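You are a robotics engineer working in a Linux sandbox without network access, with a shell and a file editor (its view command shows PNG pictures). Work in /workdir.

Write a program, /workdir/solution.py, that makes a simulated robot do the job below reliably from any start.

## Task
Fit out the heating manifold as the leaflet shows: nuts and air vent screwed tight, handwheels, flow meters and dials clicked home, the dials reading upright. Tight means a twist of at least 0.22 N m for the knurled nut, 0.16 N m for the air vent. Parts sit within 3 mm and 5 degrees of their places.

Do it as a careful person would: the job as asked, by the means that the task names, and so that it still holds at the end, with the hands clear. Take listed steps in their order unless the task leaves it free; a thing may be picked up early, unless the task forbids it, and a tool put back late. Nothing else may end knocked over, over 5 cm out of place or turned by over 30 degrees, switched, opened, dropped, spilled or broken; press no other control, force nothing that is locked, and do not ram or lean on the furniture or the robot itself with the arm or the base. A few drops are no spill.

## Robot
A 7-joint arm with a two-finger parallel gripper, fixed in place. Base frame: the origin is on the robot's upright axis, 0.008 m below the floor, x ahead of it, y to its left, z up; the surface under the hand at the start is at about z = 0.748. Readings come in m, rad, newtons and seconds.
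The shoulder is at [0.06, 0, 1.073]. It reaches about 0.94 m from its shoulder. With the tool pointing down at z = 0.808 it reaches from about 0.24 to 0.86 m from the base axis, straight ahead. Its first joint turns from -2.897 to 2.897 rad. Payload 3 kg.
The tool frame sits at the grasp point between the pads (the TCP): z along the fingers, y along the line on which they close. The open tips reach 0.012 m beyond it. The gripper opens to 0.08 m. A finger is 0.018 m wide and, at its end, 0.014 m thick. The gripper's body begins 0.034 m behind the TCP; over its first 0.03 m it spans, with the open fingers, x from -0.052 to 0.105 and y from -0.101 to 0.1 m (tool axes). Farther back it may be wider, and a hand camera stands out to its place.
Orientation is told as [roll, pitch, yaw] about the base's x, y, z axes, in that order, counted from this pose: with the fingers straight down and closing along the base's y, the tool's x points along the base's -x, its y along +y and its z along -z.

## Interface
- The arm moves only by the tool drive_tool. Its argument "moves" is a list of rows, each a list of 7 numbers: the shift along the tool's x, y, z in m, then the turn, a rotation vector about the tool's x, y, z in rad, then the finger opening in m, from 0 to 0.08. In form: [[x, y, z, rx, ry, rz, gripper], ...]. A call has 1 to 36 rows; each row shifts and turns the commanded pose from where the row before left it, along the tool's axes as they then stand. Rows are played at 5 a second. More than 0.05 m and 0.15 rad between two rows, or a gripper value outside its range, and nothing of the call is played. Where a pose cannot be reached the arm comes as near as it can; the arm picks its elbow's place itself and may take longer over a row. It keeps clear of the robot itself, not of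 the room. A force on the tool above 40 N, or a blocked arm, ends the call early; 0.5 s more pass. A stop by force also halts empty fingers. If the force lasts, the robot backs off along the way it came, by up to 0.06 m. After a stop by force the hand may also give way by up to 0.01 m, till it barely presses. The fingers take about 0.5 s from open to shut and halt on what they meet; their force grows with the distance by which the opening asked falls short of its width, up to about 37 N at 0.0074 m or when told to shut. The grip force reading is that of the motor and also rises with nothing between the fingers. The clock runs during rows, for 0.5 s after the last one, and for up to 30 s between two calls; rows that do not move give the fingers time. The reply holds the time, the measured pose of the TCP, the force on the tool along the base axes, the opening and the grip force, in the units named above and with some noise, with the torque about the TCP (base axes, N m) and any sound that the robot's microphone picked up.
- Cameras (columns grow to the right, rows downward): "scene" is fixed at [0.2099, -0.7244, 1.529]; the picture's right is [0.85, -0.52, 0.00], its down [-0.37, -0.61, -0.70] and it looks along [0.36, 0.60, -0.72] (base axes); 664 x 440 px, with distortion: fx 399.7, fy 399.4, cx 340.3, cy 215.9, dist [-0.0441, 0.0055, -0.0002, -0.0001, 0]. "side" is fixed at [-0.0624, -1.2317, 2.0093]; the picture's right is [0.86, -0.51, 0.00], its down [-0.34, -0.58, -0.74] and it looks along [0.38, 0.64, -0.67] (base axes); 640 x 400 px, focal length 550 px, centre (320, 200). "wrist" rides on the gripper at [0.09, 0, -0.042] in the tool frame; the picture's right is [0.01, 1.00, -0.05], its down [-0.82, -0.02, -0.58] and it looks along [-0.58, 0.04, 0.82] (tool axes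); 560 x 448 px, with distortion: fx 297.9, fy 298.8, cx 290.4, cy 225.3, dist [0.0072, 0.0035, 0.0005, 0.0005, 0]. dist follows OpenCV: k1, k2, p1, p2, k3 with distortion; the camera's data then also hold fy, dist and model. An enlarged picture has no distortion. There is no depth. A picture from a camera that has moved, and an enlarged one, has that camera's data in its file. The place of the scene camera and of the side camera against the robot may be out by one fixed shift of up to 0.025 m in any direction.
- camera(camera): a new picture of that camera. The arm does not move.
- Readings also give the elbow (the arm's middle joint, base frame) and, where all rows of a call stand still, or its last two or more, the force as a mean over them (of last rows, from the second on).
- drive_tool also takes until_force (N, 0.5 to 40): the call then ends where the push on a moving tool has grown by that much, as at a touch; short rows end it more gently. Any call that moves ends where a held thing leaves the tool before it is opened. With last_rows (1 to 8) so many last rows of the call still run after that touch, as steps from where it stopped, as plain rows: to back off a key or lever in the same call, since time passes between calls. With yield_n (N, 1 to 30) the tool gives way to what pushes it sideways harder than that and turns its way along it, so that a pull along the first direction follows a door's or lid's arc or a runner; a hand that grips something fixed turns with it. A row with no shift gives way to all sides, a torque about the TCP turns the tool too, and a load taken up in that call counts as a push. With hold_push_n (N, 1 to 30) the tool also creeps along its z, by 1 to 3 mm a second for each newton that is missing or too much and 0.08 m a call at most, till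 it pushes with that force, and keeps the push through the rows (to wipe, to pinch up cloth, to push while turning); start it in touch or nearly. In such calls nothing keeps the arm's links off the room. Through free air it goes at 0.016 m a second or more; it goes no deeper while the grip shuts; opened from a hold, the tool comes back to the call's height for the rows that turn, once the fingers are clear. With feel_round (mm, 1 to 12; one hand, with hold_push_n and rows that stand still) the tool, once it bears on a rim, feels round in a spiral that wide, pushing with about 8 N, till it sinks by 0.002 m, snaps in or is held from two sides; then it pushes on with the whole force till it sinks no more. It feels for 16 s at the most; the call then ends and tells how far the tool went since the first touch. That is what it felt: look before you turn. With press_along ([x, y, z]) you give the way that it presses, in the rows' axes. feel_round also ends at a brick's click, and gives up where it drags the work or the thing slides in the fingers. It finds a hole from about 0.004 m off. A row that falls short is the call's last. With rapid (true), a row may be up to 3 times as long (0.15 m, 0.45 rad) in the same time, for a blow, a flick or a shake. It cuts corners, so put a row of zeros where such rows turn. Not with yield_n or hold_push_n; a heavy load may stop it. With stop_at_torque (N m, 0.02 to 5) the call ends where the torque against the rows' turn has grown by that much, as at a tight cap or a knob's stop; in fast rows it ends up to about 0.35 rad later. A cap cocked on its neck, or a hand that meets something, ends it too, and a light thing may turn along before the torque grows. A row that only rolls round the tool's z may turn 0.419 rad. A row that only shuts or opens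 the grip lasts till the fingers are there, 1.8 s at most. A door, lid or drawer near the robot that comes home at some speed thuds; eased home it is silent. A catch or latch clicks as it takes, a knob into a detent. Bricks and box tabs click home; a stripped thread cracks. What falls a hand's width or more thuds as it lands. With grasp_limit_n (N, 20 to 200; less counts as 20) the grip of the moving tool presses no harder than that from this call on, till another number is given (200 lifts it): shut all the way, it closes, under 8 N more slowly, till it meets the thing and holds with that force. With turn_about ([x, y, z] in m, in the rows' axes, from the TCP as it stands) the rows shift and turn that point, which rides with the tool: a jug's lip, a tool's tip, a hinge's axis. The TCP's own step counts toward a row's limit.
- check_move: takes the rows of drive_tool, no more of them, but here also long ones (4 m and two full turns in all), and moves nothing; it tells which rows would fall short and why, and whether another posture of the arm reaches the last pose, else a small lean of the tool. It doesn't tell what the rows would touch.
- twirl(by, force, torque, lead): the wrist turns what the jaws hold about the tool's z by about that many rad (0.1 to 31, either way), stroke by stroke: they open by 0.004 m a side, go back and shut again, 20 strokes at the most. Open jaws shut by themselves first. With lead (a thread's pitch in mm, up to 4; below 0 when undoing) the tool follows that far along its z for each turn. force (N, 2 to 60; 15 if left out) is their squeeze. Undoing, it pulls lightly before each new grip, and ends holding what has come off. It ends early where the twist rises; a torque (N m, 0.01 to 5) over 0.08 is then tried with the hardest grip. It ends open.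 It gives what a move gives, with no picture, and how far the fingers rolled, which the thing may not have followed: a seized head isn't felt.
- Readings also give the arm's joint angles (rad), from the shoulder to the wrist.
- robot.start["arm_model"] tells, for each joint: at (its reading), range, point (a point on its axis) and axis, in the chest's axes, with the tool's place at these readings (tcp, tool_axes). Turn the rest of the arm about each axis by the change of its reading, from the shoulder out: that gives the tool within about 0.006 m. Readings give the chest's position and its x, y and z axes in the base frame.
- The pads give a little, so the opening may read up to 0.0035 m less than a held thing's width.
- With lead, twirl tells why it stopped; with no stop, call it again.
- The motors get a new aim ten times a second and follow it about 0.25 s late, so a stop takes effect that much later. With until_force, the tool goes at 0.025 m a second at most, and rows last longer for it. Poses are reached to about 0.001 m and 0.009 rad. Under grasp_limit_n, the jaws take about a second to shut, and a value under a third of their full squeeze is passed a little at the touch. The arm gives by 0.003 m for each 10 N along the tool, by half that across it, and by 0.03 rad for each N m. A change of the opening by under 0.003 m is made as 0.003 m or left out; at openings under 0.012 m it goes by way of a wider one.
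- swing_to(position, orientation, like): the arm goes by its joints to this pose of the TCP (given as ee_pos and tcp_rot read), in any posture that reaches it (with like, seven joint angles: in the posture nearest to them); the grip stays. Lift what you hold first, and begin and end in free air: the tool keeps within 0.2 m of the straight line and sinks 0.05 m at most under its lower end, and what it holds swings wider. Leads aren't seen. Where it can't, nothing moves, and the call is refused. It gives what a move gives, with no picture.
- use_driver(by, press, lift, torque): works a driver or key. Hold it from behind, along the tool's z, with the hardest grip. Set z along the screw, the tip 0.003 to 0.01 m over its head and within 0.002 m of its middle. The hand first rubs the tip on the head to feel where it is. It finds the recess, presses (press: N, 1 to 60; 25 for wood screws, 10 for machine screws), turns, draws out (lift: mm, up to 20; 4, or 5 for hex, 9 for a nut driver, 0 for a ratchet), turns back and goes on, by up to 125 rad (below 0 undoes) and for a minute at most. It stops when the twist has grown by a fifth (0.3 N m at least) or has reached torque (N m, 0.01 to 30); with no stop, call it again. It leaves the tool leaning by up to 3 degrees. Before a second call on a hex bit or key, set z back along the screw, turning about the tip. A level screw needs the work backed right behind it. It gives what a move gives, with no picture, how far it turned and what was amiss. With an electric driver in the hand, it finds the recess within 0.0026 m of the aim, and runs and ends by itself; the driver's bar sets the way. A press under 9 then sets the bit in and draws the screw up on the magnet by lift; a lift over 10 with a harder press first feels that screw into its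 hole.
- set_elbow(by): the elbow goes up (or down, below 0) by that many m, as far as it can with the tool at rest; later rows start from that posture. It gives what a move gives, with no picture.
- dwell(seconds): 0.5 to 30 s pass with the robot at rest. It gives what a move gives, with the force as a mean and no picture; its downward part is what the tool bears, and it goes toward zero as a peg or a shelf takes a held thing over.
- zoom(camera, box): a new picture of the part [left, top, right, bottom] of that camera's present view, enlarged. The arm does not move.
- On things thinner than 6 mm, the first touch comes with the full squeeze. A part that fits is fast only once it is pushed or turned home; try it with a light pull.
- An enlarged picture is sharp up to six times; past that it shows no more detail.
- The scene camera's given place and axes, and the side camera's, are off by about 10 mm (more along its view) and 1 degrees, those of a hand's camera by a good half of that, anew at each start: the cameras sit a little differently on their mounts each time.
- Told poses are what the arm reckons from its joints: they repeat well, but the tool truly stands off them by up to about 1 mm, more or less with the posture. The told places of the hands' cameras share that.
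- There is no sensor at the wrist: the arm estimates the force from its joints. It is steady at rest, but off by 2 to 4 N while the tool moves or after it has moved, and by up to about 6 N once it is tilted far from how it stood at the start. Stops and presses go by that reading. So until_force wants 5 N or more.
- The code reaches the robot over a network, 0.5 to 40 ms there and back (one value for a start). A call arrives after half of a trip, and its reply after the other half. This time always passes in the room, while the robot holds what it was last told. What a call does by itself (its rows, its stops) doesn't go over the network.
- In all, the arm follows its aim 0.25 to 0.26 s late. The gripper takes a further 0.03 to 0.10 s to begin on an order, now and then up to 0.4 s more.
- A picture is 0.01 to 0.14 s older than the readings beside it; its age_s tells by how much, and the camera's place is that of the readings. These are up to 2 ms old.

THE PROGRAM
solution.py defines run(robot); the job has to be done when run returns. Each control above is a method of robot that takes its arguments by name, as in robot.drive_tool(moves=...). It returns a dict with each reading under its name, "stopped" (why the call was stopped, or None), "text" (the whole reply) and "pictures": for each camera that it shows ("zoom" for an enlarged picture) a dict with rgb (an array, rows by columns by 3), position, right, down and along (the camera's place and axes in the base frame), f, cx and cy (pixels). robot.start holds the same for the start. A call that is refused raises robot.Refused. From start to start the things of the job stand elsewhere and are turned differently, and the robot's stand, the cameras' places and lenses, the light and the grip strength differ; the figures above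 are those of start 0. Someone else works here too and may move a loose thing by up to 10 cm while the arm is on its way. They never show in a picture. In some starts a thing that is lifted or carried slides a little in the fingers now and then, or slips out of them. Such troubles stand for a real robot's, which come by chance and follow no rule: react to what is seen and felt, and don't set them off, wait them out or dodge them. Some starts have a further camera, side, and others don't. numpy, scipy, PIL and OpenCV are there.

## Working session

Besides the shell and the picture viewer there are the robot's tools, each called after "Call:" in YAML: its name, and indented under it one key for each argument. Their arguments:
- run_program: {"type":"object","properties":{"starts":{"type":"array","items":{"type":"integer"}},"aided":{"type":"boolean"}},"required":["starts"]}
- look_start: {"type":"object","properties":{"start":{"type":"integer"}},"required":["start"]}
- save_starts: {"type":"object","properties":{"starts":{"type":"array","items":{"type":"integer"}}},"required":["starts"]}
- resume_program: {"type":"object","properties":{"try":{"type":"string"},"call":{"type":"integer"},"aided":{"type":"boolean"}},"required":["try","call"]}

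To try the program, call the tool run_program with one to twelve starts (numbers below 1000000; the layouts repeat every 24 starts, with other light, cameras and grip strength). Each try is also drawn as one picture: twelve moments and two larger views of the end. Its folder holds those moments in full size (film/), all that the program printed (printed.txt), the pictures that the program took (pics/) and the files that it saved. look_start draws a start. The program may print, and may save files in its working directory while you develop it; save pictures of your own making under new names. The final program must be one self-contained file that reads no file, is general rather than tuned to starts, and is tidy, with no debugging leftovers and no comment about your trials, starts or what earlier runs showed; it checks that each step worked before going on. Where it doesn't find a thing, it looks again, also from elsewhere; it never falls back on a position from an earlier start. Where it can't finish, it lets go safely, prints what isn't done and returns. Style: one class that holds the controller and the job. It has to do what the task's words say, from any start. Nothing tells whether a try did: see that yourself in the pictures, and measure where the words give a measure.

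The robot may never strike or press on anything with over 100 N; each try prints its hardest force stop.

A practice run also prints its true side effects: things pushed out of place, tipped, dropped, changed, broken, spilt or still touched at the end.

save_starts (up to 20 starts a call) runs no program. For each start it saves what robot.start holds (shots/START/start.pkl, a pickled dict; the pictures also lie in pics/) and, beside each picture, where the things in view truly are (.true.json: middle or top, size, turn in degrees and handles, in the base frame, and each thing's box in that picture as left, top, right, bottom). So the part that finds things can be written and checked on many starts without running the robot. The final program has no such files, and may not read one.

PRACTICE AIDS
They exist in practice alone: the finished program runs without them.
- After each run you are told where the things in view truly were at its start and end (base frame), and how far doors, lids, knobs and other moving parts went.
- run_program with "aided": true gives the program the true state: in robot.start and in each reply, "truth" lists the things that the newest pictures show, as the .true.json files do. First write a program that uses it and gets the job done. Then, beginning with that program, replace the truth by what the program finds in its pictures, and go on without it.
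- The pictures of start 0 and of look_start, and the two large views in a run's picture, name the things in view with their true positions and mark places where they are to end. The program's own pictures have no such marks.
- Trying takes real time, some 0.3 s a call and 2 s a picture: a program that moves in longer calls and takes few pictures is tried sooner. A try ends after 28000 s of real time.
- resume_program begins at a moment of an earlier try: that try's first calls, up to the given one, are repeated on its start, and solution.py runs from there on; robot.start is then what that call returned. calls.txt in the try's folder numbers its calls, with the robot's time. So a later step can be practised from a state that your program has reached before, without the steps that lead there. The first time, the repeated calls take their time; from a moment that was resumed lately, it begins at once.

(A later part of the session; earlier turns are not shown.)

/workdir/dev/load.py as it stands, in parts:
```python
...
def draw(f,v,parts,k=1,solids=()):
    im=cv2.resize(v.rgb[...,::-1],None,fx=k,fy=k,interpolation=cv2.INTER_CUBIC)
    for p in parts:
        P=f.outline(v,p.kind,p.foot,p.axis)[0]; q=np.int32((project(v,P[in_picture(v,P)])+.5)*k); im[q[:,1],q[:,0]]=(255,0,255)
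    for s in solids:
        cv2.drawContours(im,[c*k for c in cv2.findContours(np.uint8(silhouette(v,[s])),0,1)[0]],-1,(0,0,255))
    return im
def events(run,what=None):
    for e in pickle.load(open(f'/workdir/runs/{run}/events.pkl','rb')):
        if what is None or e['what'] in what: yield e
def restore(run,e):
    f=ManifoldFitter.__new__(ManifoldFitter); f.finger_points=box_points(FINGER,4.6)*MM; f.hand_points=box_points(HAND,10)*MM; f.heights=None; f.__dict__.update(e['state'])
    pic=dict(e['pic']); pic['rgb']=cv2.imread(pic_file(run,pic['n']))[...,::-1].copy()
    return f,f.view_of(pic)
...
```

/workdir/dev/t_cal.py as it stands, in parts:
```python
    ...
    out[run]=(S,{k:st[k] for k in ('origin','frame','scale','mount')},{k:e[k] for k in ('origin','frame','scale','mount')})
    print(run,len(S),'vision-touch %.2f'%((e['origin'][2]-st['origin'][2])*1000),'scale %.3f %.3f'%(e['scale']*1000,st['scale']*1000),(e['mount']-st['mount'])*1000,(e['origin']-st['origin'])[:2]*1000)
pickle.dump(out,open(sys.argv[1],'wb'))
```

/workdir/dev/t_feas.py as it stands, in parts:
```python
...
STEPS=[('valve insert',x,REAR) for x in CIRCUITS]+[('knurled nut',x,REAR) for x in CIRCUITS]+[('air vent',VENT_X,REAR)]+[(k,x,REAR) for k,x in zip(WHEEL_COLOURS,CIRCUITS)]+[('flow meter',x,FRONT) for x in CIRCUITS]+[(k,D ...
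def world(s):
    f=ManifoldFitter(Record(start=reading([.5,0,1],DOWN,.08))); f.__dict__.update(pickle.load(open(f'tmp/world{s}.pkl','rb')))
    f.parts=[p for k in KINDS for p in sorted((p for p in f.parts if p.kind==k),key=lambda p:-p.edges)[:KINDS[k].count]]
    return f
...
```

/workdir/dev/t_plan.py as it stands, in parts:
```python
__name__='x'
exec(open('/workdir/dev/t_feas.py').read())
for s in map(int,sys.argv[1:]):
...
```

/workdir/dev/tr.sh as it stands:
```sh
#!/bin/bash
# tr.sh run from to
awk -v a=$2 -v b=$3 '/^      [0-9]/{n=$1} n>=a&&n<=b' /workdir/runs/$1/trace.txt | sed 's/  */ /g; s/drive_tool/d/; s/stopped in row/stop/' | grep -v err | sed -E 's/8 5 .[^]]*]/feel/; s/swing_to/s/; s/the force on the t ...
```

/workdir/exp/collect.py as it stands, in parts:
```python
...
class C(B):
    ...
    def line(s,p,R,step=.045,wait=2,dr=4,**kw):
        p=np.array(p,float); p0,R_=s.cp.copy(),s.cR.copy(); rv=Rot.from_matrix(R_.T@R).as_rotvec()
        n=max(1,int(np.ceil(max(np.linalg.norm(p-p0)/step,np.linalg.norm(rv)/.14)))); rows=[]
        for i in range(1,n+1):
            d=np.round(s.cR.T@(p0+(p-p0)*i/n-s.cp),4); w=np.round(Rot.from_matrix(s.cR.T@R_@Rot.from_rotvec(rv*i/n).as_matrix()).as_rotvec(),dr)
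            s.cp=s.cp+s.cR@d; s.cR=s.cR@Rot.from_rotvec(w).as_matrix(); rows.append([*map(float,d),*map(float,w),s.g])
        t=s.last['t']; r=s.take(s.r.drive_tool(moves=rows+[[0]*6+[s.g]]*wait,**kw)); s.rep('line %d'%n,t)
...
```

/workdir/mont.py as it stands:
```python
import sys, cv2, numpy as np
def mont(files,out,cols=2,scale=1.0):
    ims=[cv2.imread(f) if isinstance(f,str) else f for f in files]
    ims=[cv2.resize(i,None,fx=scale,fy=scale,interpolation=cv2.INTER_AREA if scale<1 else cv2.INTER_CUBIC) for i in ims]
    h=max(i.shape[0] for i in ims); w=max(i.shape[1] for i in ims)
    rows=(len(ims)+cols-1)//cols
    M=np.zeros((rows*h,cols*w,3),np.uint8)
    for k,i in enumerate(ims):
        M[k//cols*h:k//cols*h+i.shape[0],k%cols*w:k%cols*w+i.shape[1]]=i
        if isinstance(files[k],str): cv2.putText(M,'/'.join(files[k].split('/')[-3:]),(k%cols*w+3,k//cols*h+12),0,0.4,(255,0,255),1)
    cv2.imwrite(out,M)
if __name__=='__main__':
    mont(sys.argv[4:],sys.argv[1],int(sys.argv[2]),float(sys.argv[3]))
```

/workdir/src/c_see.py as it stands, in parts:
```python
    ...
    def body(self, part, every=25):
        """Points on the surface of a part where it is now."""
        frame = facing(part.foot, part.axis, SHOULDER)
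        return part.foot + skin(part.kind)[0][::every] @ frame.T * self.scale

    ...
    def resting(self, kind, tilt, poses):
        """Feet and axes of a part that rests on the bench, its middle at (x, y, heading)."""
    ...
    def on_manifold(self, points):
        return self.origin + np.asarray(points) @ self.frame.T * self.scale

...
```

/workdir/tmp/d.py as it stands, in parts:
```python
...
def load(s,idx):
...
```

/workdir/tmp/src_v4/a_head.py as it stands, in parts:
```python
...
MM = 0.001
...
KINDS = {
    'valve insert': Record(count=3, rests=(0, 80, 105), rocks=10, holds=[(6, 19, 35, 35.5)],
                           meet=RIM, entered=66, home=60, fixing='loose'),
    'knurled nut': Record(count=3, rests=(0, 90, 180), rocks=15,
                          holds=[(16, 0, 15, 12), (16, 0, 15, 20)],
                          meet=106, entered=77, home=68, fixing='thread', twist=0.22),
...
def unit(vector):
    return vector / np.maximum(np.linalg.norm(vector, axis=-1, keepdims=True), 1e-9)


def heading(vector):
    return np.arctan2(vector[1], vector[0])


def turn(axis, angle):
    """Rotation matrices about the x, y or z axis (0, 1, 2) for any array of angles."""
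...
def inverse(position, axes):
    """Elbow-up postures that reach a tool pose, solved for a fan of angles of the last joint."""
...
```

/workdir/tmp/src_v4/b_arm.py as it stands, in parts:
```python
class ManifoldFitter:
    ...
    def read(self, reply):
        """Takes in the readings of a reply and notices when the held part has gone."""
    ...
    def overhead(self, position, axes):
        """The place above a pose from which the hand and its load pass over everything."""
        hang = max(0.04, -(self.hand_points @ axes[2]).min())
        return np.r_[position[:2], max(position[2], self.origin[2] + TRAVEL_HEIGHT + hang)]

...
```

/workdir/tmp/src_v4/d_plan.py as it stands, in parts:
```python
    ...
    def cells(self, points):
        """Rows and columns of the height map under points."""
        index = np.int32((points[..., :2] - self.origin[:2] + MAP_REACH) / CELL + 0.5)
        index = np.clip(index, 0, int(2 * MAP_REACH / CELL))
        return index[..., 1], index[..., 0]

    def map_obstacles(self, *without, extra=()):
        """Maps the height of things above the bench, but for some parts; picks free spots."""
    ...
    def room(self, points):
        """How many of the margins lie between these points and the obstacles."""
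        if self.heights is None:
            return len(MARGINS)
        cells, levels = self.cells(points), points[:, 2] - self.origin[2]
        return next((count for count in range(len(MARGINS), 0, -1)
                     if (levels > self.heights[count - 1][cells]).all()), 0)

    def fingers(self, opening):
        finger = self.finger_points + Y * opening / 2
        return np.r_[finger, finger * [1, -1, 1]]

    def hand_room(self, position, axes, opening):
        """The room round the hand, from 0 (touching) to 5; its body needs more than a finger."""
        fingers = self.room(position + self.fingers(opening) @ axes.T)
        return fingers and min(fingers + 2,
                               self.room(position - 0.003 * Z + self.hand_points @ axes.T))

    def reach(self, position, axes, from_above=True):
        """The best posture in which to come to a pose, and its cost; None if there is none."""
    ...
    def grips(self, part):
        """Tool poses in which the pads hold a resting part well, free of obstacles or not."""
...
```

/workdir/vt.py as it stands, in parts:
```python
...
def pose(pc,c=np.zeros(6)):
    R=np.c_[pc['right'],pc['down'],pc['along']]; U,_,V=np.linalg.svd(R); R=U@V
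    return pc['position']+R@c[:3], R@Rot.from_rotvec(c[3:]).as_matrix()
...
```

Call:
run_program:
  starts: [76,78,81,82,83,104]

```text
start 76: the program ran to its end; ended at 1119 s after 373 calls; force stops 1, the hardest at 43 N; side effects: none; picture: runs/030_start76/film.png
truly, at the start (base frame, m): valve insert middle [0.836, 0.417, 0.756], turned -88.0 degrees; valve insert middle [0.736, 0.138, 0.756], turned 135.0 degrees; valve insert middle [0.581, 0.414, 0.756], turned -106.0 degrees; knurled nut middle [0.488, 0.005, 0.741], turned 179.0 degrees; knurled nut middle [0.473, -0.073, 0.741], turned -3.0 degrees; knurled nut middle [0.73, 0.247, 0.741], turned -53.0 degrees; blue handwheel middle [0.61, -0.162, 0.745], turned -97.0 degrees; green handwheel middle [0.57, -0.217, 0.745], turned -101.0 degrees; yellow handwheel middle [0.587, 0.356, 0.745], turned -110.0 degrees; flow meter middle [0.837, -0.255, 0.745], turned -91.0 degrees; flow meter middle [0.513, -0.14, 0.745], turned -114.0 degrees; flow meter middle [0.745, -0.052, 0.745], turned 99.0 degrees; pressure gauge middle [0.502, 0.161, 0.753], turned -50.0 degrees; dial thermometer middle [0.44, -0.283, 0.753], turned -4.0 degrees; air vent middle [0.425, -0.169, 0.749], turned -140.0 degrees
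truly, at the end (base frame, m): valve insert middle [0.661, 0.052, 0.814], turned 44.0 degrees; valve insert middle [0.663, 0.111, 0.814], turned 98.0 degrees; valve insert middle [0.664, 0.169, 0.814], turned 163.0 degrees; knurled nut middle [0.664, 0.168, 0.807], turned -32.0 degrees; knurled nut middle [0.663, 0.11, 0.807], turned 2.0 degrees; knurled nut middle [0.661, 0.052, 0.807], turned -119.0 degrees; blue handwheel middle [0.664, 0.168, 0.837], turned -78.0 degrees; green handwheel middle [0.663, 0.11, 0.837], turned -136.0 degrees; yellow handwheel middle [0.661, 0.052, 0.837], turned -98.0 degrees; flow meter middle [0.584, 0.054, 0.82], turned -106.0 degrees; flow meter middle [0.587, 0.17, 0.82], turned 150.0 degrees; flow meter middle [0.585, 0.112, 0.82], turned -93.0 degrees; pressure gauge middle [0.665, 0.228, 0.812], turned -91.0 degrees; dial thermometer middle [0.588, 0.23, 0.812], turned -91.0 degrees; air vent middle [0.66, -0.007, 0.819], turned -134.0 degrees; valve block middle [0.692, 0.46, 0.743], turned -116.0 degrees
|V|V|V|K|K|Ks|As|B|G|Yf|F|Fs|Fs(slip 287)f|P|T fitted 15 t 1119 real 1232 cpu 129 yaw -91.4

start 78: the program ran to its end; ended at 1188 s after 391 calls; force stops 0; side effects: none; picture: runs/030_start78/film.png
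truly, at the start (base frame, m): valve insert middle [0.813, 0.237, 0.772], turned 93.0 degrees; valve insert middle [0.669, 0.349, 0.772], turned -107.0 degrees; valve insert middle [0.609, 0.413, 0.772], turned -165.0 degrees; knurled nut middle [0.816, 0.343, 0.757], turned 2.0 degrees; knurled nut middle [0.519, 0.168, 0.757], turned -41.0 degrees; knurled nut middle [0.693, -0.162, 0.757], turned -43.0 degrees; blue handwheel middle [0.531, 0.307, 0.76], turned -69.0 degrees; green handwheel middle [0.7, -0.112, 0.76], turned -81.0 degrees; yellow handwheel middle [0.713, -0.281, 0.76], turned -53.0 degrees; flow meter middle [0.611, -0.334, 0.761], turned 29.0 degrees; flow meter middle [0.682, -0.344, 0.761], turned -74.0 degrees; flow meter middle [0.622, -0.184, 0.761], turned -50.0 degrees; pressure gauge middle [0.827, 0.439, 0.769], turned 129.0 degrees; dial thermometer middle [0.645, -0.411, 0.769], turned -146.0 degrees; air vent middle [0.864, -0.321, 0.765], turned -73.0 degrees; valve block middle [0.729, 0.366, 0.758], turned -70.0 degrees
truly, at the end (base frame, m): valve insert middle [0.747, 0.037, 0.83], turned 109.0 degrees; valve insert middle [0.743, 0.095, 0.83], turned -163.0 degrees; valve insert middle [0.739, 0.154, 0.83], turned -139.0 degrees; knurled nut middle [0.747, 0.037, 0.823], turned -81.0 degrees; knurled nut middle [0.739, 0.154, 0.823], turned 45.0 degrees; knurled nut middle [0.743, 0.096, 0.823], turned 85.0 degrees; blue handwheel middle [0.739, 0.154, 0.853], turned -176.0 degrees; green handwheel middle [0.743, 0.096, 0.853], turned 16.0 degrees; yellow handwheel middle [0.747, 0.037, 0.853], turned -99.0 degrees; flow meter middle [0.662, 0.149, 0.836], turned 135.0 degrees; flow meter middle [0.669, 0.032, 0.836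], turned -92.0 degrees; flow meter middle [0.665, 0.091, 0.836], turned -128.0 degrees; pressure gauge middle [0.735, 0.214, 0.828], turned -86.0 degrees; dial thermometer middle [0.658, 0.209, 0.828], turned -86.0 degrees; air vent middle [0.751, -0.023, 0.835], turned 98.0 degrees; valve block middle [0.729, 0.366, 0.758], turned -70.0 degrees
REFUSED swing_to it found no way there; nothing moved
REFUSED swing_to it found no way there; nothing moved
|V|V|V|K|K|Ks+|As|B|Gs|Y|F|F|F|Ps|Tf fitted 15 t 1188 real 1297 cpu 104 yaw -86.6

start 81: the program ran to its end; ended at 1217 s after 393 calls; force stops 0; side effects: none; picture: runs/030_start81/film.png
truly, at the start (base frame, m): valve insert middle [0.557, 0.21, 0.77], turned -68.0 degrees; valve insert middle [0.668, 0.261, 0.77], turned -30.0 degrees; valve insert middle [0.821, -0.009, 0.77], turned 90.0 degrees; knurled nut middle [0.493, -0.208, 0.756], turned -164.0 degrees; knurled nut middle [0.483, 0.104, 0.756], turned -51.0 degrees; knurled nut middle [0.604, 0.175, 0.756], turned -102.0 degrees; blue handwheel middle [0.606, -0.486, 0.759], turned -57.0 degrees; green handwheel middle [0.482, -0.354, 0.759], turned -79.0 degrees; yellow handwheel middle [0.55, -0.335, 0.759], turned -96.0 degrees; flow meter middle [0.766, -0.257, 0.759], turned 111.0 degrees; flow meter middle [0.809, -0.126, 0.759], turned 81.0 degrees; flow meter middle [0.778, -0.206, 0.759], turned -43.0 degrees; pressure gauge middle [0.736, 0.069, 0.767], turned -10.0 degrees; dial thermometer middle [0.414, -0.329, 0.767], turned -106.0 degrees; air vent middle [0.637, -0.628, 0.763], turned -85.0 degrees
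truly, at the end (base frame, m): valve insert middle [0.682, -0.137, 0.826], turned -84.0 degrees; valve insert middle [0.687, -0.082, 0.826], turned -23.0 degrees; valve insert middle [0.675, -0.192, 0.826], turned 95.0 degrees; knurled nut middle [0.687, -0.082, 0.818], turned 79.0 degrees; knurled nut middle [0.681, -0.137, 0.818], turned -21.0 degrees; knurled nut middle [0.676, -0.192, 0.818], turned 176.0 degrees; blue handwheel middle [0.687, -0.082, 0.847], turned 5.0 degrees; green handwheel middle [0.681, -0.137, 0.847], turned -125.0 degrees; yellow handwheel middle [0.676, -0.192, 0.847], turned -164.0 degrees; flow meter middle [0.614, -0.074, 0.83], turned 126.0 degrees; flow meter middle [0.608, -0.129, 0.83], turned -159.0 degrees; flow meter middle [0.602, -0.184, 0.83], turned -157.0 degrees; pressure gauge middle [0.693, -0.024, 0.823], turned -96.0 degrees; dial thermometer middle [0.62, -0.017, 0.823], turned -96.0 degrees; air vent middle [0.67, -0.249, 0.83], turned -81.0 degrees; valve block middle [0.791, 0.192, 0.757], turned -134.0 degrees
trouble 95 the fingers did not close on the knurled nut
|V|V|V|K+|K|K|As|B|G|Y|Fsf|Fsf|Fs|Pf|Tf fitted 15 t 1217 real 1292 cpu 155 yaw -96.1

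start 82: the program ran to its end; ended at 1221 s after 411 calls; force stops 0; side effects: none; picture: runs/030_start82/film.png
truly, at the start (base frame, m): valve insert middle [0.493, 0.03, 0.759], turned 2.0 degrees; valve insert middle [0.519, 0.288, 0.759], turned -112.0 degrees; valve insert middle [0.551, 0.376, 0.759], turned 145.0 degrees; knurled nut middle [0.824, 0.324, 0.743], turned -134.0 degrees; knurled nut middle [0.433, 0.118, 0.743], turned -80.0 degrees; knurled nut middle [0.802, 0.134, 0.743], turned -167.0 degrees; blue handwheel middle [0.59, -0.476, 0.747], turned -98.0 degrees; green handwheel middle [0.577, -0.371, 0.747], turned -103.0 degrees; yellow handwheel middle [0.599, -0.287, 0.747], turned -128.0 degrees; flow meter middle [0.504, -0.244, 0.747], turned 128.0 degrees; flow meter middle [0.683, -0.563, 0.747], turned 151.0 degrees; flow meter middle [0.764, -0.227, 0.747], turned 43.0 degrees; pressure gauge middle [0.868, 0.218, 0.756], turned 171.0 degrees; dial thermometer middle [0.784, -0.075, 0.756], turned 169.0 degrees; air vent middle [0.516, -0.337, 0.752], turned -104.0 degrees
truly, at the end (base frame, m): valve insert middle [0.676, -0.153, 0.819], turned 24.0 degrees; valve insert middle [0.687, -0.035, 0.819], turned -107.0 degrees; valve insert middle [0.682, -0.094, 0.819], turned 150.0 degrees; knurled nut middle [0.677, -0.153, 0.811], turned 156.0 degrees; knurled nut middle [0.682, -0.094, 0.811], turned -61.0 degrees; knurled nut middle [0.687, -0.034, 0.811], turned -117.0 degrees; blue handwheel middle [0.687, -0.034, 0.842], turned 133.0 degrees; green handwheel middle [0.682, -0.094, 0.842], turned -137.0 degrees; yellow handwheel middle [0.677, -0.153, 0.842], turned -49.0 degrees; flow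 meter middle [0.603, -0.086, 0.824], turned -44.0 degrees; flow meter middle [0.608, -0.027, 0.824], turned -118.0 degrees; flow meter middle [0.598, -0.146, 0.824], turned -156.0 degrees; pressure gauge middle [0.693, 0.027, 0.816], turned -95.0 degrees; dial thermometer middle [0.614, 0.034, 0.816], turned -96.0 degrees; air vent middle [0.671, -0.214, 0.823], turned 49.0 degrees; valve block middle [0.715, 0.258, 0.745], turned -70.0 degrees
REFUSED swing_to it found no way there; nothing moved
|V|V|V|K|K|Ks|As|Bf|G|Ys|F|F|Fs|Ps|Tsf fitted 15 t 1221 real 1287 cpu 92 yaw -95.3

start 83: the program ran to its end; ended at 1275 s after 426 calls; force stops 0; side effects: none; picture: runs/030_start83/film.png
truly, at the start (base frame, m): valve insert middle [0.335, 0.834, 0.76], turned -82.0 degrees; valve insert middle [0.364, 0.772, 0.76], turned 140.0 degrees; valve insert middle [0.42, 0.324, 0.76], turned 55.0 degrees; knurled nut middle [0.603, 0.531, 0.745], turned 107.0 degrees; knurled nut middle [0.259, 0.53, 0.745], turned 162.0 degrees; knurled nut middle [0.343, 0.601, 0.745], turned -22.0 degrees; blue handwheel middle [0.771, 0.158, 0.748], turned -68.0 degrees; green handwheel middle [0.648, 0.284, 0.748], turned -77.0 degrees; yellow handwheel middle [0.698, 0.22, 0.748], turned -45.0 degrees; flow meter middle [0.549, 0.15, 0.749], turned -86.0 degrees; flow meter middle [0.62, 0.191, 0.749], turned -137.0 degrees; flow meter middle [0.757, 0.258, 0.748], turned 147.0 degrees; pressure gauge middle [0.138, 0.562, 0.757], turned 87.0 degrees; dial thermometer middle [0.644, 0.096, 0.757], turned 42.0 degrees; air vent middle [0.881, 0.109, 0.753], turned 49.0 degrees; valve block middle [0.378, 0.699, 0.746], turned 4.0 degrees
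truly, at the end (base frame, m): valve insert middle [0.602, 0.43, 0.819], turned 9.0 degrees; valve insert middle [0.558, 0.47, 0.819], turned 144.0 degrees; valve insert middle [0.515, 0.51, 0.819], turned 62.0 degrees; knurled nut middle [0.602, 0.43, 0.812], turned 42.0 degrees; knurled nut middle [0.558, 0.47, 0.812], turned 108.0 degrees; knurled nut middle [0.515, 0.51, 0.812], turned -25.0 degrees; blue handwheel middle [0.515, 0.51, 0.842], turned -74.0 degrees; green handwheel middle [0.558, 0.47, 0.842], turned 45.0 degrees; yellow handwheel middle [0.602, 0.43, 0.842], turned -67.0 degrees; flow meter middle [0.461, 0.452, 0.824], turned 143.0 degrees; flow meter middle [0.505, 0.412, 0.825], turned -98.0 degrees; flow meter middle [0.548, 0.372, 0.825], turned -84.0 degrees; pressure gauge middle [0.47, 0.552, 0.817], turned -44.0 degrees; dial thermometer middle [0.416, 0.494, 0.817], turned -43.0 degrees; air vent middle [0.647, 0.388, 0.824], turned 0.0 degrees; valve block middle [0.378, 0.699, 0.746], turned 4.0 degrees
REFUSED swing_to it found no way there; nothing moved
REFUSED swing_to it found no way there; nothing moved
trouble 144 the fingers did not close on the knurled nut
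trouble 164 no knurled nut was found that the fingers can get at
|Vf|V|V|Kf|Kf|Ks|As|Bf|Gs|Y|Ff|Ff|Ff|Pf|Tf fitted 15 t 1275 real 1401 cpu 213 yaw -43.4

start 104: the program ran to its end; ended at 1241 s after 408 calls; force stops 0; side effects: none; picture: runs/030_start104/film.png
truly, at the start (base frame, m): valve insert middle [0.619, -0.129, 0.767], turned 115.0 degrees; valve insert middle [0.683, 0.054, 0.767], turned -70.0 degrees; valve insert middle [0.84, -0.271, 0.767], turned -72.0 degrees; knurled nut middle [0.884, -0.037, 0.752], turned -41.0 degrees; knurled nut middle [0.767, -0.338, 0.752], turned -29.0 degrees; knurled nut middle [0.671, -0.116, 0.752], turned -153.0 degrees; blue handwheel middle [0.168, -0.558, 0.756], turned -136.0 degrees; green handwheel middle [0.277, -0.573, 0.756], turned -109.0 degrees; yellow handwheel middle [0.323, -0.563, 0.756], turned -132.0 degrees; flow meter middle [0.15, -0.709, 0.756], turned 1.0 degrees; flow meter middle [0.242, -0.523, 0.756], turned 90.0 degrees; flow meter middle [0.223, -0.743, 0.756], turned 15.0 degrees; pressure gauge middle [0.545, -0.49, 0.764], turned 94.0 degrees; dial thermometer middle [0.124, -0.589, 0.764], turned 77.0 degrees; air vent middle [0.06, -0.658, 0.76], turned 136.0 degrees; meter block middle [0.293, -0.638, 0.754], turned -167.0 degrees
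truly, at the end (base frame, m): valve insert middle [0.566, -0.381, 0.823], turned 132.0 degrees; valve insert middle [0.525, -0.419, 0.823], turned -65.0 degrees; valve insert middle [0.485, -0.458, 0.823], turned -89.0 degrees; knurled nut middle [0.526, -0.419, 0.816], turned 103.0 degrees; knurled nut middle [0.485, -0.458, 0.816], turned -28.0 degrees; knurled nut middle [0.566, -0.38, 0.816], turned 116.0 degrees; blue handwheel middle [0.566, -0.38, 0.845], turned -84.0 degrees; green handwheel middle [0.526, -0.419, 0.845], turned -165.0 degrees; yellow handwheel middle [0.485, -0.458, 0.845], turned 58.0 degrees; flow meter middle [0.515, -0.326, 0.828], turned 129.0 degrees; flow meter middle [0.474, -0.364, 0.828], turned -178.0 degrees; flow meter middle [0.433, -0.403, 0.828], turned -145.0 degrees; pressure gauge middle [0.609, -0.34, 0.821], turned -136.0 degrees; dial thermometer middle [0.557, -0.286, 0.821], turned -135.0 degrees; air vent middle [0.443, -0.498, 0.828], turned 158.0 degrees; valve block middle [0.814, -0.203, 0.754], turned 176.0 degrees
|Vf|V|V|K|K(slip 114)s|Kss|As|B|Gf|Ys|F|F|F|P|Tf fitted 15 t 1241 real 1363 cpu 183 yaw -136.8
```

```bash
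cd /workdir; grep -h "passed its limit" runs/030*/trace.txt | cut -c1-330; grep -h twirl runs/030*/trace.txt | sed -E 's/.*twirl ([0-9.]{1,4}).* q (\[[^]]*\]) (.{0,22}).*rolled.: ([0-9.]*), .strokes.: ([0-9]*).*/\1 \2 \3 \4 \5/' | awk 'NR<=26'; dev/tr.sh 030_start83 134 166 170 | grep -v ' camera\| d 2 '
```

```text
      320 1026.7 drive_tool 16 [13.5 -0.8 11.9  0.   0.   0. ] 28 > [580.1  46.6 831.8] F [-7.8, -1.2, 4.1] Mz -0.06 o 0.0134 30.8 q [0.2, 0.4, -0.3, 2.4, 1.7, 0.8, -2.6] stopped in row 10: the force on the tool passed its limit at {'heard': 'snap'}
17.0 [-0.6, 0.6, -0.0, 1.9, 0.0, 0.6, -0.7]  {'fingers  17.0 7
10.0 [-0.3, 0.7, -0.4, 1.9, 0.4, 0.7, 1.0] the twist at the wrist 3.334 4
17.0 [-0.7, 0.6, -0.0, 1.9, 0.0, 0.6, -0.7]  {'fingers  17.0 7
10.0 [-0.1, 0.7, -0.6, 1.9, 0.6, 0.7, -2.3] the twist at the wrist 6.789 7
17.0 [-0.7, 0.6, -0.1, 1.9, 0.1, 0.6, -0.7]  {'fingers  17.0 7
10.0 [-0.4, 0.6, -0.4, 1.9, 0.4, 0.7, 0.8] the twist at the wrist 3.84 3
17.0 [-0.8, 0.6, -0.1, 1.9, 0.1, 0.7, -0.7]  {'fingers  17.0 7
10.0 [-0.6, 0.6, -0.3, 1.9, 0.3, 0.7, 0.3] the twist at the wrist 3.334 4
17.0 [0.1, 0.6, 0.2, 1.9, -0.2, 0.6, -0.6]  {'fingers  17.0 7
10.0 [0.8, 0.7, -0.5, 1.9, 0.5, 0.7, -2.4] the twist at the wrist 8.849 7
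17.0 [0.4, 0.6, -0.3, 2.0, 0.3, 0.6, 1.4] the twist at the wrist 16.65 7
17.0 [0.4, 0.6, -0.4, 2.0, 0.4, 0.6, 1.7] the twist at the wrist 16.668 7
17.0 [0.1, 0.5, -0.1, 2.0, 0.1, 0.6, 0.7] the twist at the wrist 16.074 7
17.0 [0.1, 0.8, 0.2, 1.6, -0.2, 0.8, -0.6]  {'fingers  17.0 7
10.0 [0.1, 0.8, 0.2, 1.6, -0.2, 0.8, -0.6] the twist at the wrist 9.791 7
17.0 [-0.0, 0.8, 0.2, 1.6, -0.2, 0.8, -0.6]  {'fingers  17.0 7
10.0 [-0.3, 0.8, 0.5, 1.6, -0.5, 0.9, -2.4] the twist at the wrist 5.655 5
17.0 [-0.1, 0.7, 0.1, 1.6, -0.1, 0.8, -0.6]  {'fingers  17.0 7
10.0 [0.3, 0.8, -0.3, 1.6, 0.3, 0.8, 1.5]  {'fingers  10.001 4
17.0 [-0.1, 0.7, 0.1, 1.6, -0.1, 0.8, -0.6]  {'fingers  17.0 7
10.0 [-0.3, 0.7, 0.3, 1.6, -0.3, 0.8, -1.4] the twist at the wrist 0.297 2
17.0 [-0.2, 0.6, 0.1, 1.9, -0.1, 0.6, -0.6]  {'fingers  17.0 7
10.0 [0.5, 0.8, -0.7, 1.9, 0.7, 0.8, 1.7]  {'fingers  10.001 5
17.0 [-0.3, 0.6, 0.1, 1.9, -0.1, 0.7, -0.6]  {'fingers  17.0 7
10.0 [0.0, 0.6, -0.3, 1.9, 0.3, 0.7, 0.9] the twist at the wrist 3.77 3
17.0 [-0.4, 0.6, 0.1, 1.8, -0.1, 0.7, -0.7]  {'fingers  17.0 7
 134 478.5 d 6 [-43. 11.9 92.6 0. 0. 0. ] > [579.3 505.8 836.1] F [3.0, -0.5, 2.2] Mz 0.12 o 0.0467 0.1 
 inspect knurled nut 0 moved [-0.3 -1.6 0. ] e1.40 c5.2 10
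 136 482.0 d 7 [ 8.5 -0.1 -95.6 0. 0. 0. ] > [579.2 505.9 932.1] F [1.1, 1.4, 0.7] Mz 0.01 o 0.0467 0.0 
 137 483.6 s [0.58, 0.79, 0.27, 1.31, -0.21, 0.99, -3.18] 0.02 > [603.4 531.8 930.9] F [1.3, 1.0, 1.3] Mz -0.04 o 0.0467 0.2 
 139 486.2 d 6 [-61.2 9.8 86.4 0. 0. 0. ] > [578.6 483.2 840.3] F [0.8, -0.9, 0.5] Mz 0.14 o 0.0467 0.0 
 inspect knurled nut 0 moved [0.1 0. 0. ] e1.41 c5.8 10
 plan knurled nut [ -9.3 115.6 0. ] room 2 pitch 5 level 20 to (0, 0)
 141 489.9 d 6 [53.3 -9.8 4.7 0. 0. 0. ] > [603.2 531.3 840.4] F [-0.2, -1.1, 1.0] Mz 0.08 o 0.0467 0.1 
 142 493.8 d 17 [-7.3 0. 83.3 0. 0. 0. ] 10 > [603.1 531.6 757. ] F [1.8, -0.1, 1.7] Mz 0.19 o 0.0467 0.1 
 TROUBLE the fingers did not close on the knurled nut [ -9.4 115.4 20.4]
 145 498.5 d 10 [ 15.1 0. -174.5 0. 0. 0. ] > [603.2 531.1 931.8] F [1.8, 1.0, 0.7] Mz 0.06 o 0.0454 0.0 
 146 500.7 s [0.26, 0.13, 0.38, 2.22, 0.0, 0.1, -3.22] 0.03 > [ 581.7 393.5 1066.8] F [0.5, -0.5, 0.0] Mz 0.17 o 0.0454 0.1 
 149 503.9 s [1.08, 0.2, 0.01, 2.08, -0.73, 0.15, -2.31] 0.08 > [ 342. 620.8 1066.8] F [0.5, -1.9, 0.8] Mz 0.15 o 0.08 0.1 
 152 506.4 s [1.15, -0.23, 0.05, 2.55, -0.48, 0.26, -2.48] 0.01 > [ 239.6 497.7 1067.4] F [0.8, -0.2, 1.4] Mz 0.08 o 0.08 0.1 
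 155 509.1 s [0.72, -0.4, -0.15, 2.73, 0.0, 0.2, -3.24] 0.03 > [ 458.3 262. 1066.8] F [-0.6, 0.4, 1.1] Mz 0.03 o 0.08 0.1 
 158 517.7 s [0.21, 0.14, -0.17, 2.05, 0.74, 0.61, 1.9] 0.05 > [ 704.7 57.9 1066.8] F [0.7, -0.7, 1.9] Mz 0.21 o 0.08 0.2 
 161 522.8 s [-0.12, 0.39, 0.3, 1.87, 0.14, 0.45, -0.66] 0.03 > [ 763.8 115.8 1014.6] F [-0.9, 1.0, -0.2] Mz 0.02 o 0.08 0.1 
 162 526.9 s [-0.5, 0.64, 0.8, 1.69, -0.46, 0.29, -3.22] 0.05 > [ 822. 166.5 1066.6] F [0.8, -0.5, 0.5] Mz 0.14 o 0.08 0.1 
 survey air90 blu flo99 flo99 flo99 gre knu pre the yel 45s
 TROUBLE no knurled nut was found that the fingers can get at [402.8 0.1 332. ]
 165 559.7 s [0.16, 0.38, 0.42, 1.96, -0.37, 0.2, -3.04] 0.01 > [ 657.7 393.6 1028.8] F [2.4, -1.6, 0.8] Mz 0.25 o 0.08 0.0 
 166 561.4 s [0.84, 0.1, 0.0, 2.24, -0.23, 0.1, -2.89] 0.06 > [ 480.1 490.5 1066.5] F [0.3, -0.8, 1.3] Mz 0.24 o 0.08 0.1 
```

```bash
cd /workdir && dev/tr.sh 030_start83 142 144 170; dev/tr.sh 030_start83 180 205 170 | grep -v ' camera\| d 2 '; cat > tmp/t1.py <<'EOF'
exec(open('/workdir/dev/load.py').read())
import collections
run='030_start83'; EE=list(events(run,['survey']))
for i in (12,):
    f,v=restore(run,EE[i])
    for p in f.parts: print(p.kind,p.tilt,np.int32((p.foot-f.origin)@f.frame/MM),'%.2f %.1f'%(p.edges,p.colours))
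    p=[p for p in f.parts if p.kind[0]=='k'][0]; f.map_obstacles(p); print(p.foot, np.hypot(*p.foot[:2]))
    print('leaflet',np.int32((f.fixtures[-1]-f.origin)@f.frame/MM).tolist(),f.scale)
    C=collections.Counter()
    for g in f.grips(p):
        fr=f.room(g.position+f.fingers(g.opening)@g.axes.T); hr=f.room(g.position-.003*Z+f.hand_points@g.axes.T)
        ik=len(inverse(g.position,g.axes))>0; ik2=len(inverse(f.overhead(g.position,g.axes),g.axes))>0; r=bool(f.reach(g.position,g.axes))
        C[(fr>0,hr,ik,ik2,r)]+=1
    for k in sorted(C): print(k,C[k])
    mont([draw(f,restore(run,e)[1],f.parts,1,f.blocks+f.fixtures[-1:]) for e in (EE[0],EE[6],EE[12])],'tmp/a.png',3,1)
EOF
python tmp/t1.py
```

```text
 142 493.8 d 17 [-7.3 0. 83.3 0. 0. 0. ] 10 > [603.1 531.6 757. ] F [1.8, -0.1, 1.7] Mz 0.19 o 0.0467 0.1 
 143 494.9 d 2 [0. 0. 0. 0. 0. 0.] > [603.2 531.5 757. ] F [1.8, -0.1, 1.8] Mz 0.21 o 0.0 23.5 
 144 496.0 d 2 [0. 0. 0. 0. 0. 0.] > [603.2 531.5 757. ] F [1.8, -0.1, 1.7] Mz 0.2 o 0.0454 0.1 
 TROUBLE the fingers did not close on the knurled nut [ -9.4 115.4 20.4]
 181 578.7 s [-0.34, 0.37, 0.73, 2.02, -0.23, 0.12, -3.24] 0.04 > [ 719.8 262.7 1066.8] F [0.0, -0.7, 0.7] Mz 0.14 o 0.08 0.0 
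 survey air90 blu flo99 flo99 flo99 gre knu pre the yel 42s
 184 614.9 s [0.73, 0.99, 0.27, 0.88, -0.2, 1.46, 0.23] 0.03 > [540.9 576.7 931.6] F [2.8, 0.4, 1.2] Mz -0.02 o 0.08 0.2 
 186 617.6 d 5 [-13.1 16.3 56.8 0. 0. 0. ] > [532.5 590.7 873.4] F [2.0, 2.1, 1.8] Mz 0.03 o 0.046 0.0 
 inspect knurled nut 0 moved [-1.2 -1.9 0. ] e1.46 c5.3 10
 plan knurled nut [-85.4 102.9 0. ] room 2 pitch 10 level 20 to (0, 0)
 188 620.5 d 5 [ 5.2 -16.9 0.5 0. -349.1 0. ] > [540.2 574.5 872.9] F [2.0, 0.2, 0.5] Mz 0.05 o 0.046 0.0 
 189 625.8 d 24 [ 20.3 0. 115. 0. 0. 0. ] 10 > [539.4 574. 756.2] F [0.5, 0.4, 0.5] Mz 0.13 o 0.046 0.1 
 191 629.5 d 10 [ -30. 0.2 -172.5 0. 0. 0. ] > [539.6 574. 931.8] F [0.0, 0.6, -0.7] Mz 0.06 o 0.0308 30.2 
 192 634.8 s [0.5, 0.01, 0.71, 2.42, 0.0, 0.88, -3.1] 0.04 > [220.1 419.4 932.3] F [2.3, 1.1, -0.2] Mz -0.08 o 0.0308 29.9 
 193 637.3 d 10 [ 26.9 0. 152.8 0. 0. 0. ] > [220.4 419.2 776.6] F [2.2, 2.3, 0.0] Mz -0.1 o 0.0308 29.7 
 194 640.9 d 16 [ 4.2 0. 23.6 0. 0. 0. ] 6 > [220.1 419.6 756.6] F [1.1, 0.8, 0.9] Mz -0.06 o 0.0308 29.9 stop 15: touch
 foot [-211.6 -231.8 0.1] True
 196 644.5 d 10 [ -30.1 -0.5 -172.6 0. 0. 0. ] > [219.7 420. 931.6] F [1.8, 1.6, 1.2] Mz -0.02 o 0.0438 0.0 
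 197 647.7 s [1.21, -0.07, 0.0, 2.55, 0.0, 0.65, -3.24] 0.07 > [219.7 419.2 931.9] F [1.9, 2.5, -0.3] Mz 0.01 o 0.0438 0.1 
 199 650.3 d 6 [-45. 10.6 87.1 0. 0. 0. ] > [217.3 372.8 845.2] F [0.3, 1.4, 1.0] Mz 0.05 o 0.0467 0.0 
 inspect knurled nut 0 moved [ 0.3 0.1 -142.5] e1.44 c5.3 10
 plan knurled nut [-211.5 -231.5 0. ] room 5 pitch 0 level 12 to seat
 201 653.3 d 5 [ 45.2 -10.4 -0.6 0. 0. 0. ] > [219.6 419.1 845.5] F [1.7, -0.2, -0.3] Mz -0.08 o 0.0467 0.1 
 202 657.6 d 19 [ 0. 0. 94.4 0. 0. 0. ] 10 > [219.7 420.1 750.9] F [1.0, 1.2, 1.9] Mz -0.04 o 0.0467 0.0 
 204 661.3 d 10 [ 0.2 0.4 -181. 0. 0. 0. ] > [220.5 419.4 932.2] F [1.8, 0.5, -1.5] Mz 0.02 o 0.0308 29.4 
 205 666.2 s [0.67, 0.58, -0.0, 1.61, 0.0, 0.96, -0.14] 0.01 > [601.5 429.7 932. ] F [0.4, 2.0, 0.0] Mz 0.16 o 0.0308 30.0 
green handwheel 0 [194 -34   0] 1.15 4.4
knurled nut 0 [-86 106   0] 1.41 5.6
yellow handwheel 0 [271 -42   0] 1.24 4.9
flow meter 99 [ 220 -169   15] 0.96 3.2
flow meter 99 [312   1  15] 0.93 3.9
flow meter 99 [ 262 -112   15] 0.99 2.7
pressure gauge 0 [-370 -179    0] 1.07 5.1
thermometer 0 [ 319 -175    0] 1.24 6.3
blue handwheel 0 [366 -40   0] 1.17 4.1
air vent 90 [480  27  15] 1.24 4.8
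[0.54 0.58 0.74] 0.7929078354446192
leaflet [[-149, 165, 1], [242, 209, 1], [225, 358, 246], [-165, 314, 246], [-149, 165, 0], [-169, 345, 0], [222, 388, 0], [242, 209, 0]] 0.000993939649691953
(False, 0, False, False, False) 166
(False, 0, False, True, False) 50
(False, 0, True, False, False) 2
(False, 0, True, True, False) 59
(False, 0, True, True, True) 997
(True, 0, False, False, False) 508
(True, 0, False, True, False) 14
(True, 0, True, False, False) 2
(True, 0, True, True, False) 87
(True, 0, True, True, True) 757
(True, 1, False, False, False) 12
(True, 2, False, False, False) 24
(True, 3, False, False, False) 10
```

View /workdir/tmp/a.png

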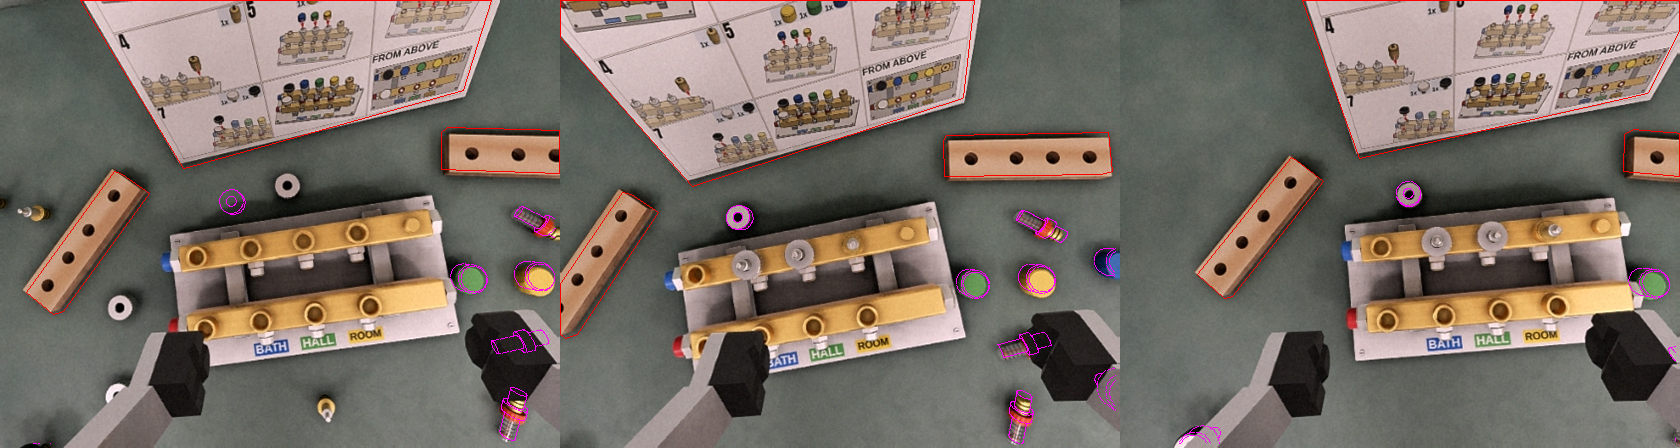

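```bash
cd /workdir && cat > tmp/t1.py <<'EOF'
__name__='x'
exec(open('/workdir/dev/t_feas.py').read())
im=np.full((760,1300,3),255,np.uint8)
col={'val':(0,140,200),'knu':(120,120,120),'air':(0,80,120),'flo':(0,0,255),'blu':(255,0,0),'gre':(0,180,0),'yel':(0,220,220),'pre':(0,0,0),'the':(255,0,255)}
P=lambda w:(int(650+w[0]),int(450-w[1]))
for s in range(12):
    f=world(s); loc=lambda p:(p-f.origin)@f.frame/MM
    L=loc(f.fixtures[-1]); cv2.line(im,P(L[0]),P(L[1]),(200,200,200))
    cv2.circle(im,P(loc(np.zeros(3))*.4),3,(0,0,0))
    for p in f.parts:
        w=loc(np.r_[p.pose[:2],0]); cv2.circle(im,P(w),6,col[p.kind[:3]],-1)
        if np.hypot(*p.pose[:2])>.78: cv2.putText(im,'%d:%.2f'%(s,np.hypot(*p.pose[:2])),P(w+[7,0,0]),0,.35,(0,0,0))
    print(s,'r %.2f'%np.hypot(*f.origin[:2]),'scale %.3f'%(f.scale/MM),'leaf',np.int32(L[0][:2]),np.int32(L[1][:2]))
cv2.rectangle(im,P((-176,-100)),P((176,76)),(0,0,0))
cv2.imwrite('tmp/a.png',im)
EOF
python tmp/t1.py
```

```text
0 r 0.62 scale 1.000 leaf [-192  200] [246 210]
1 r 0.65 scale 0.938 leaf [-126  227] [273 242]
2 r 0.67 scale 1.051 leaf [-194  209] [230 207]
3 r 0.69 scale 1.034 leaf [-110  203] [323 205]
4 r 0.63 scale 0.971 leaf [-164  223] [234 190]
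5 r 0.65 scale 1.036 leaf [-272  222] [137 219]
6 r 0.71 scale 0.972 leaf [-181  144] [231 143]
7 r 0.61 scale 0.978 leaf [-215  233] [213 216]
8 r 0.64 scale 0.935 leaf [-102  158] [328 213]
9 r 0.66 scale 0.922 leaf [-315  217] [103 219]
10 r 0.65 scale 0.991 leaf [-256  190] [170 216]
11 r 0.69 scale 0.983 leaf [-147  169] [241 198]
```

View /workdir/tmp/a.png

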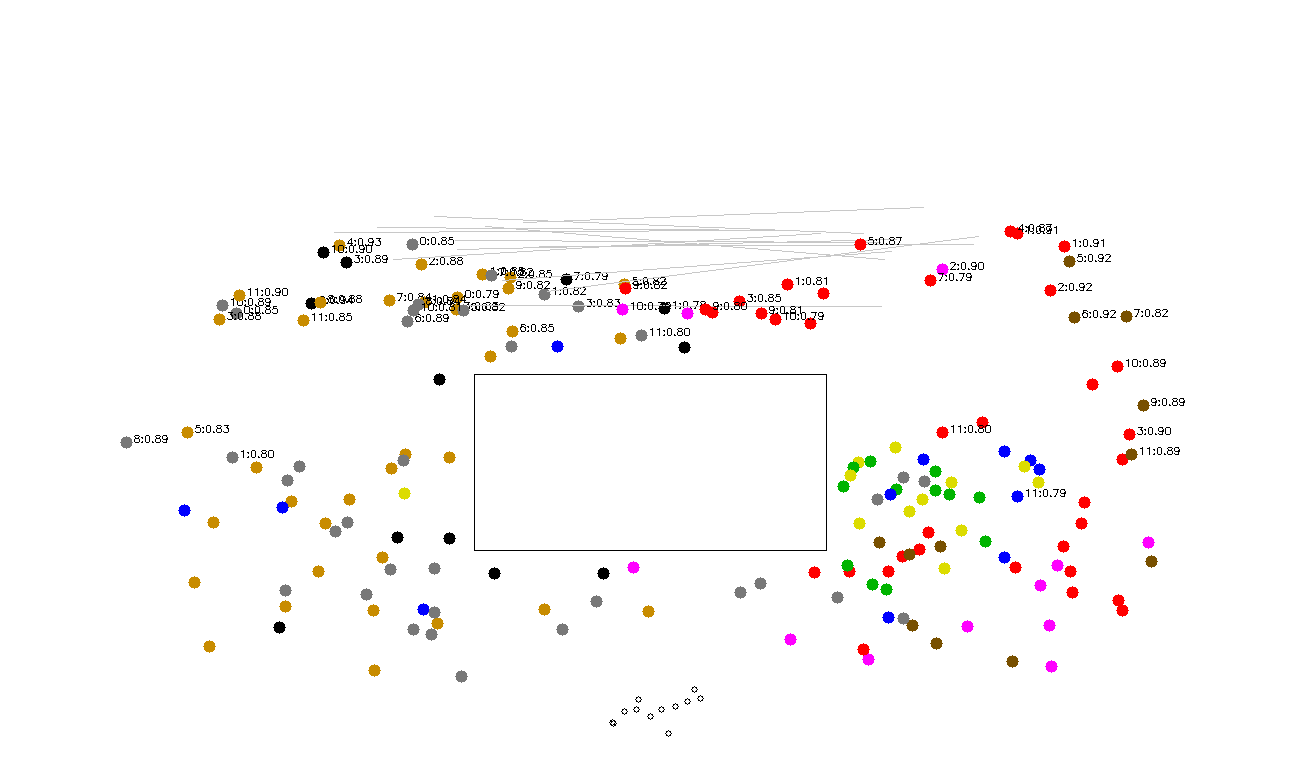

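```bash
cd /workdir && cat > dev/t_strip.py <<'EOF'
__name__='x'
exec(open('/workdir/dev/t_feas.py').read())
def case(seed,kind):
    rs=np.random.default_rng(seed); f=world(seed%12); p=[p for p in f.parts if p.kind.startswith(kind)][0]; f.parts=[p]
    if kind=='knu': f.fitted=[Record(kind=k,foot=f.on_manifold([x,y,KINDS[k].home]),axis=Z) for k,x,y in STEPS[:5]]
    f.map_obstacles(p)
    while 1:
        w=np.array([rs.uniform(-230,230),rs.uniform(90,185),0]); pose=np.r_[(f.origin+f.frame@w*MM)[:2],rs.uniform(0,6.3)]
        (ft,),(ax,)=f.resting(p.kind,p.tilt,pose[None]); p.pose,p.foot,p.axis=pose,ft,ax
        if not f.heights[3][f.cells(f.body(p))].any(): return f,p,np.int32(w[:2])
def top(f,p):
    b=0
    for g in sorted(f.grips(p),key=lambda g:g.cost):
        r=f.hand_room(g.position,g.axes,g.opening)
        if r>b and f.reach(g.position,g.axes): b=r
        if b>=3: break
    return b
if len(sys.argv)>2:
  for kind in sys.argv[2:]:
    C=collections.Counter(); bad=[]; t0=time.time()
    for seed in range(int(sys.argv[1])):
        f,p,w=case(seed,kind); a=min(top(f,p),3); C[a]+=1
        if a<1: bad.append(f"{seed}(L{seed%12}){w}h{(np.degrees(p.pose[2]-heading(f.frame[:,0]))+180)%360-180:.0f}")
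    print(kind,sorted(C.items()),'%.0fs'%(time.time()-t0),*bad,flush=True)
EOF
(timeout 550 python dev/t_strip.py 96 flo pre > tmp/o2.txt &) ; timeout 550 python dev/t_strip.py 96 knu blu val; sleep 5; cat tmp/o2.txt
```

```text
knu [(0, 2), (1, 2), (2, 8), (3, 84)] 27s 59(L11)[-56 107]h101 66(L6)[-76 103]h178
blu [(0, 2), (1, 2), (2, 2), (3, 90)] 25s 30(L6)[ 42 113]h-41 66(L6)[-76 103]h178
val [(2, 2), (3, 94)] 15s
flo [(0, 8), (1, 2), (2, 5), (3, 81)] 16s 6(L6)[-225  182]h25 42(L6)[ 83 103]h158 54(L6)[-215  131]h-46 66(L6)[-76 103]h178 78(L6)[175 104]h-27 80(L8)[ 43 145]h-143 83(L11)[-88 122]h132 95(L11)[-54 128]h-145
pre [(0, 1), (3, 95)] 15s 6(L6)[-225  182]h25
```

```bash
cd /workdir && cat > tmp/t2.py <<'EOF'
import sys; sys.argv=sys.argv[:1]
exec(open('/workdir/dev/t_strip.py').read())
for kind,seeds in (('knu',(59,66)),('blu',(30,66)),('flo',(6,42,54,66,78,80,83,95)),('pre',(6,))):
    for seed in seeds:
        f,p,w=case(seed,kind); G=list(f.grips(p)); out=[]
        for name,ways in (('shift',[(0,s,0) for s in (-.005,.005)]),('yaw6',[(y,0,0) for y in (-.098,.098)]),('yaw15',[(y,0,0) for y in (-.26,.26)]),('yaw30',[(y,0,0) for y in (-.52,.52)]),('both',[(y,s,0) for y in (-.098,.098) for s in (-.005,.005)])):
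            b=0
            for g in G:
                for y,s,_ in ways:
                    A=turn(2,y)@g.axes; P=g.position+s*unit(A[:,0]*[1,1,0])
                    r=f.hand_room(P,A,min(g.opening+(abs(y)*.04 if p.tilt else 0),.08))
                    if r>b and f.reach(P,A): b=r
            out.append(f'{name} {b}')
        b=max(f.hand_room(g.position,g.axes,g.opening) for g in G)
        print(kind,seed,w,'r%.2f'%np.hypot(*p.pose[:2]),*out,'noreach',b,flush=True)
EOF
timeout 550 python tmp/t2.py
```

```text
knu 59 [-56 107] r0.79 shift 0 yaw6 0 yaw15 0 yaw30 0 both 0 noreach 2
knu 66 [-76 103] r0.82 shift 1 yaw6 0 yaw15 1 yaw30 1 both 0 noreach 1
blu 30 [ 42 113] r0.82 shift 0 yaw6 0 yaw15 1 yaw30 1 both 0 noreach 0
blu 66 [-76 103] r0.82 shift 2 yaw6 0 yaw15 2 yaw30 2 both 0 noreach 2
flo 6 [-225  182] r0.93 shift 0 yaw6 0 yaw15 0 yaw30 0 both 0 noreach 5
flo 42 [ 83 103] r0.81 shift 0 yaw6 0 yaw15 0 yaw30 2 both 0 noreach 0
flo 54 [-215  131] r0.88 shift 2 yaw6 2 yaw15 3 yaw30 4 both 2 noreach 0
flo 66 [-76 103] r0.82 shift 0 yaw6 2 yaw15 0 yaw30 0 both 2 noreach 0
flo 78 [175 104] r0.82 shift 0 yaw6 0 yaw15 0 yaw30 4 both 0 noreach 0
flo 80 [ 43 145] r0.78 shift 0 yaw6 2 yaw15 3 yaw30 4 both 1 noreach 0
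flo 83 [-88 122] r0.81 shift 0 yaw6 2 yaw15 3 yaw30 3 both 2 noreach 0
flo 95 [-54 128] r0.81 shift 0 yaw6 0 yaw15 2 yaw30 3 both 0 noreach 0
pre 6 [-225  182] r0.93 shift 4 yaw6 3 yaw15 4 yaw30 4 both 4 noreach 5
```

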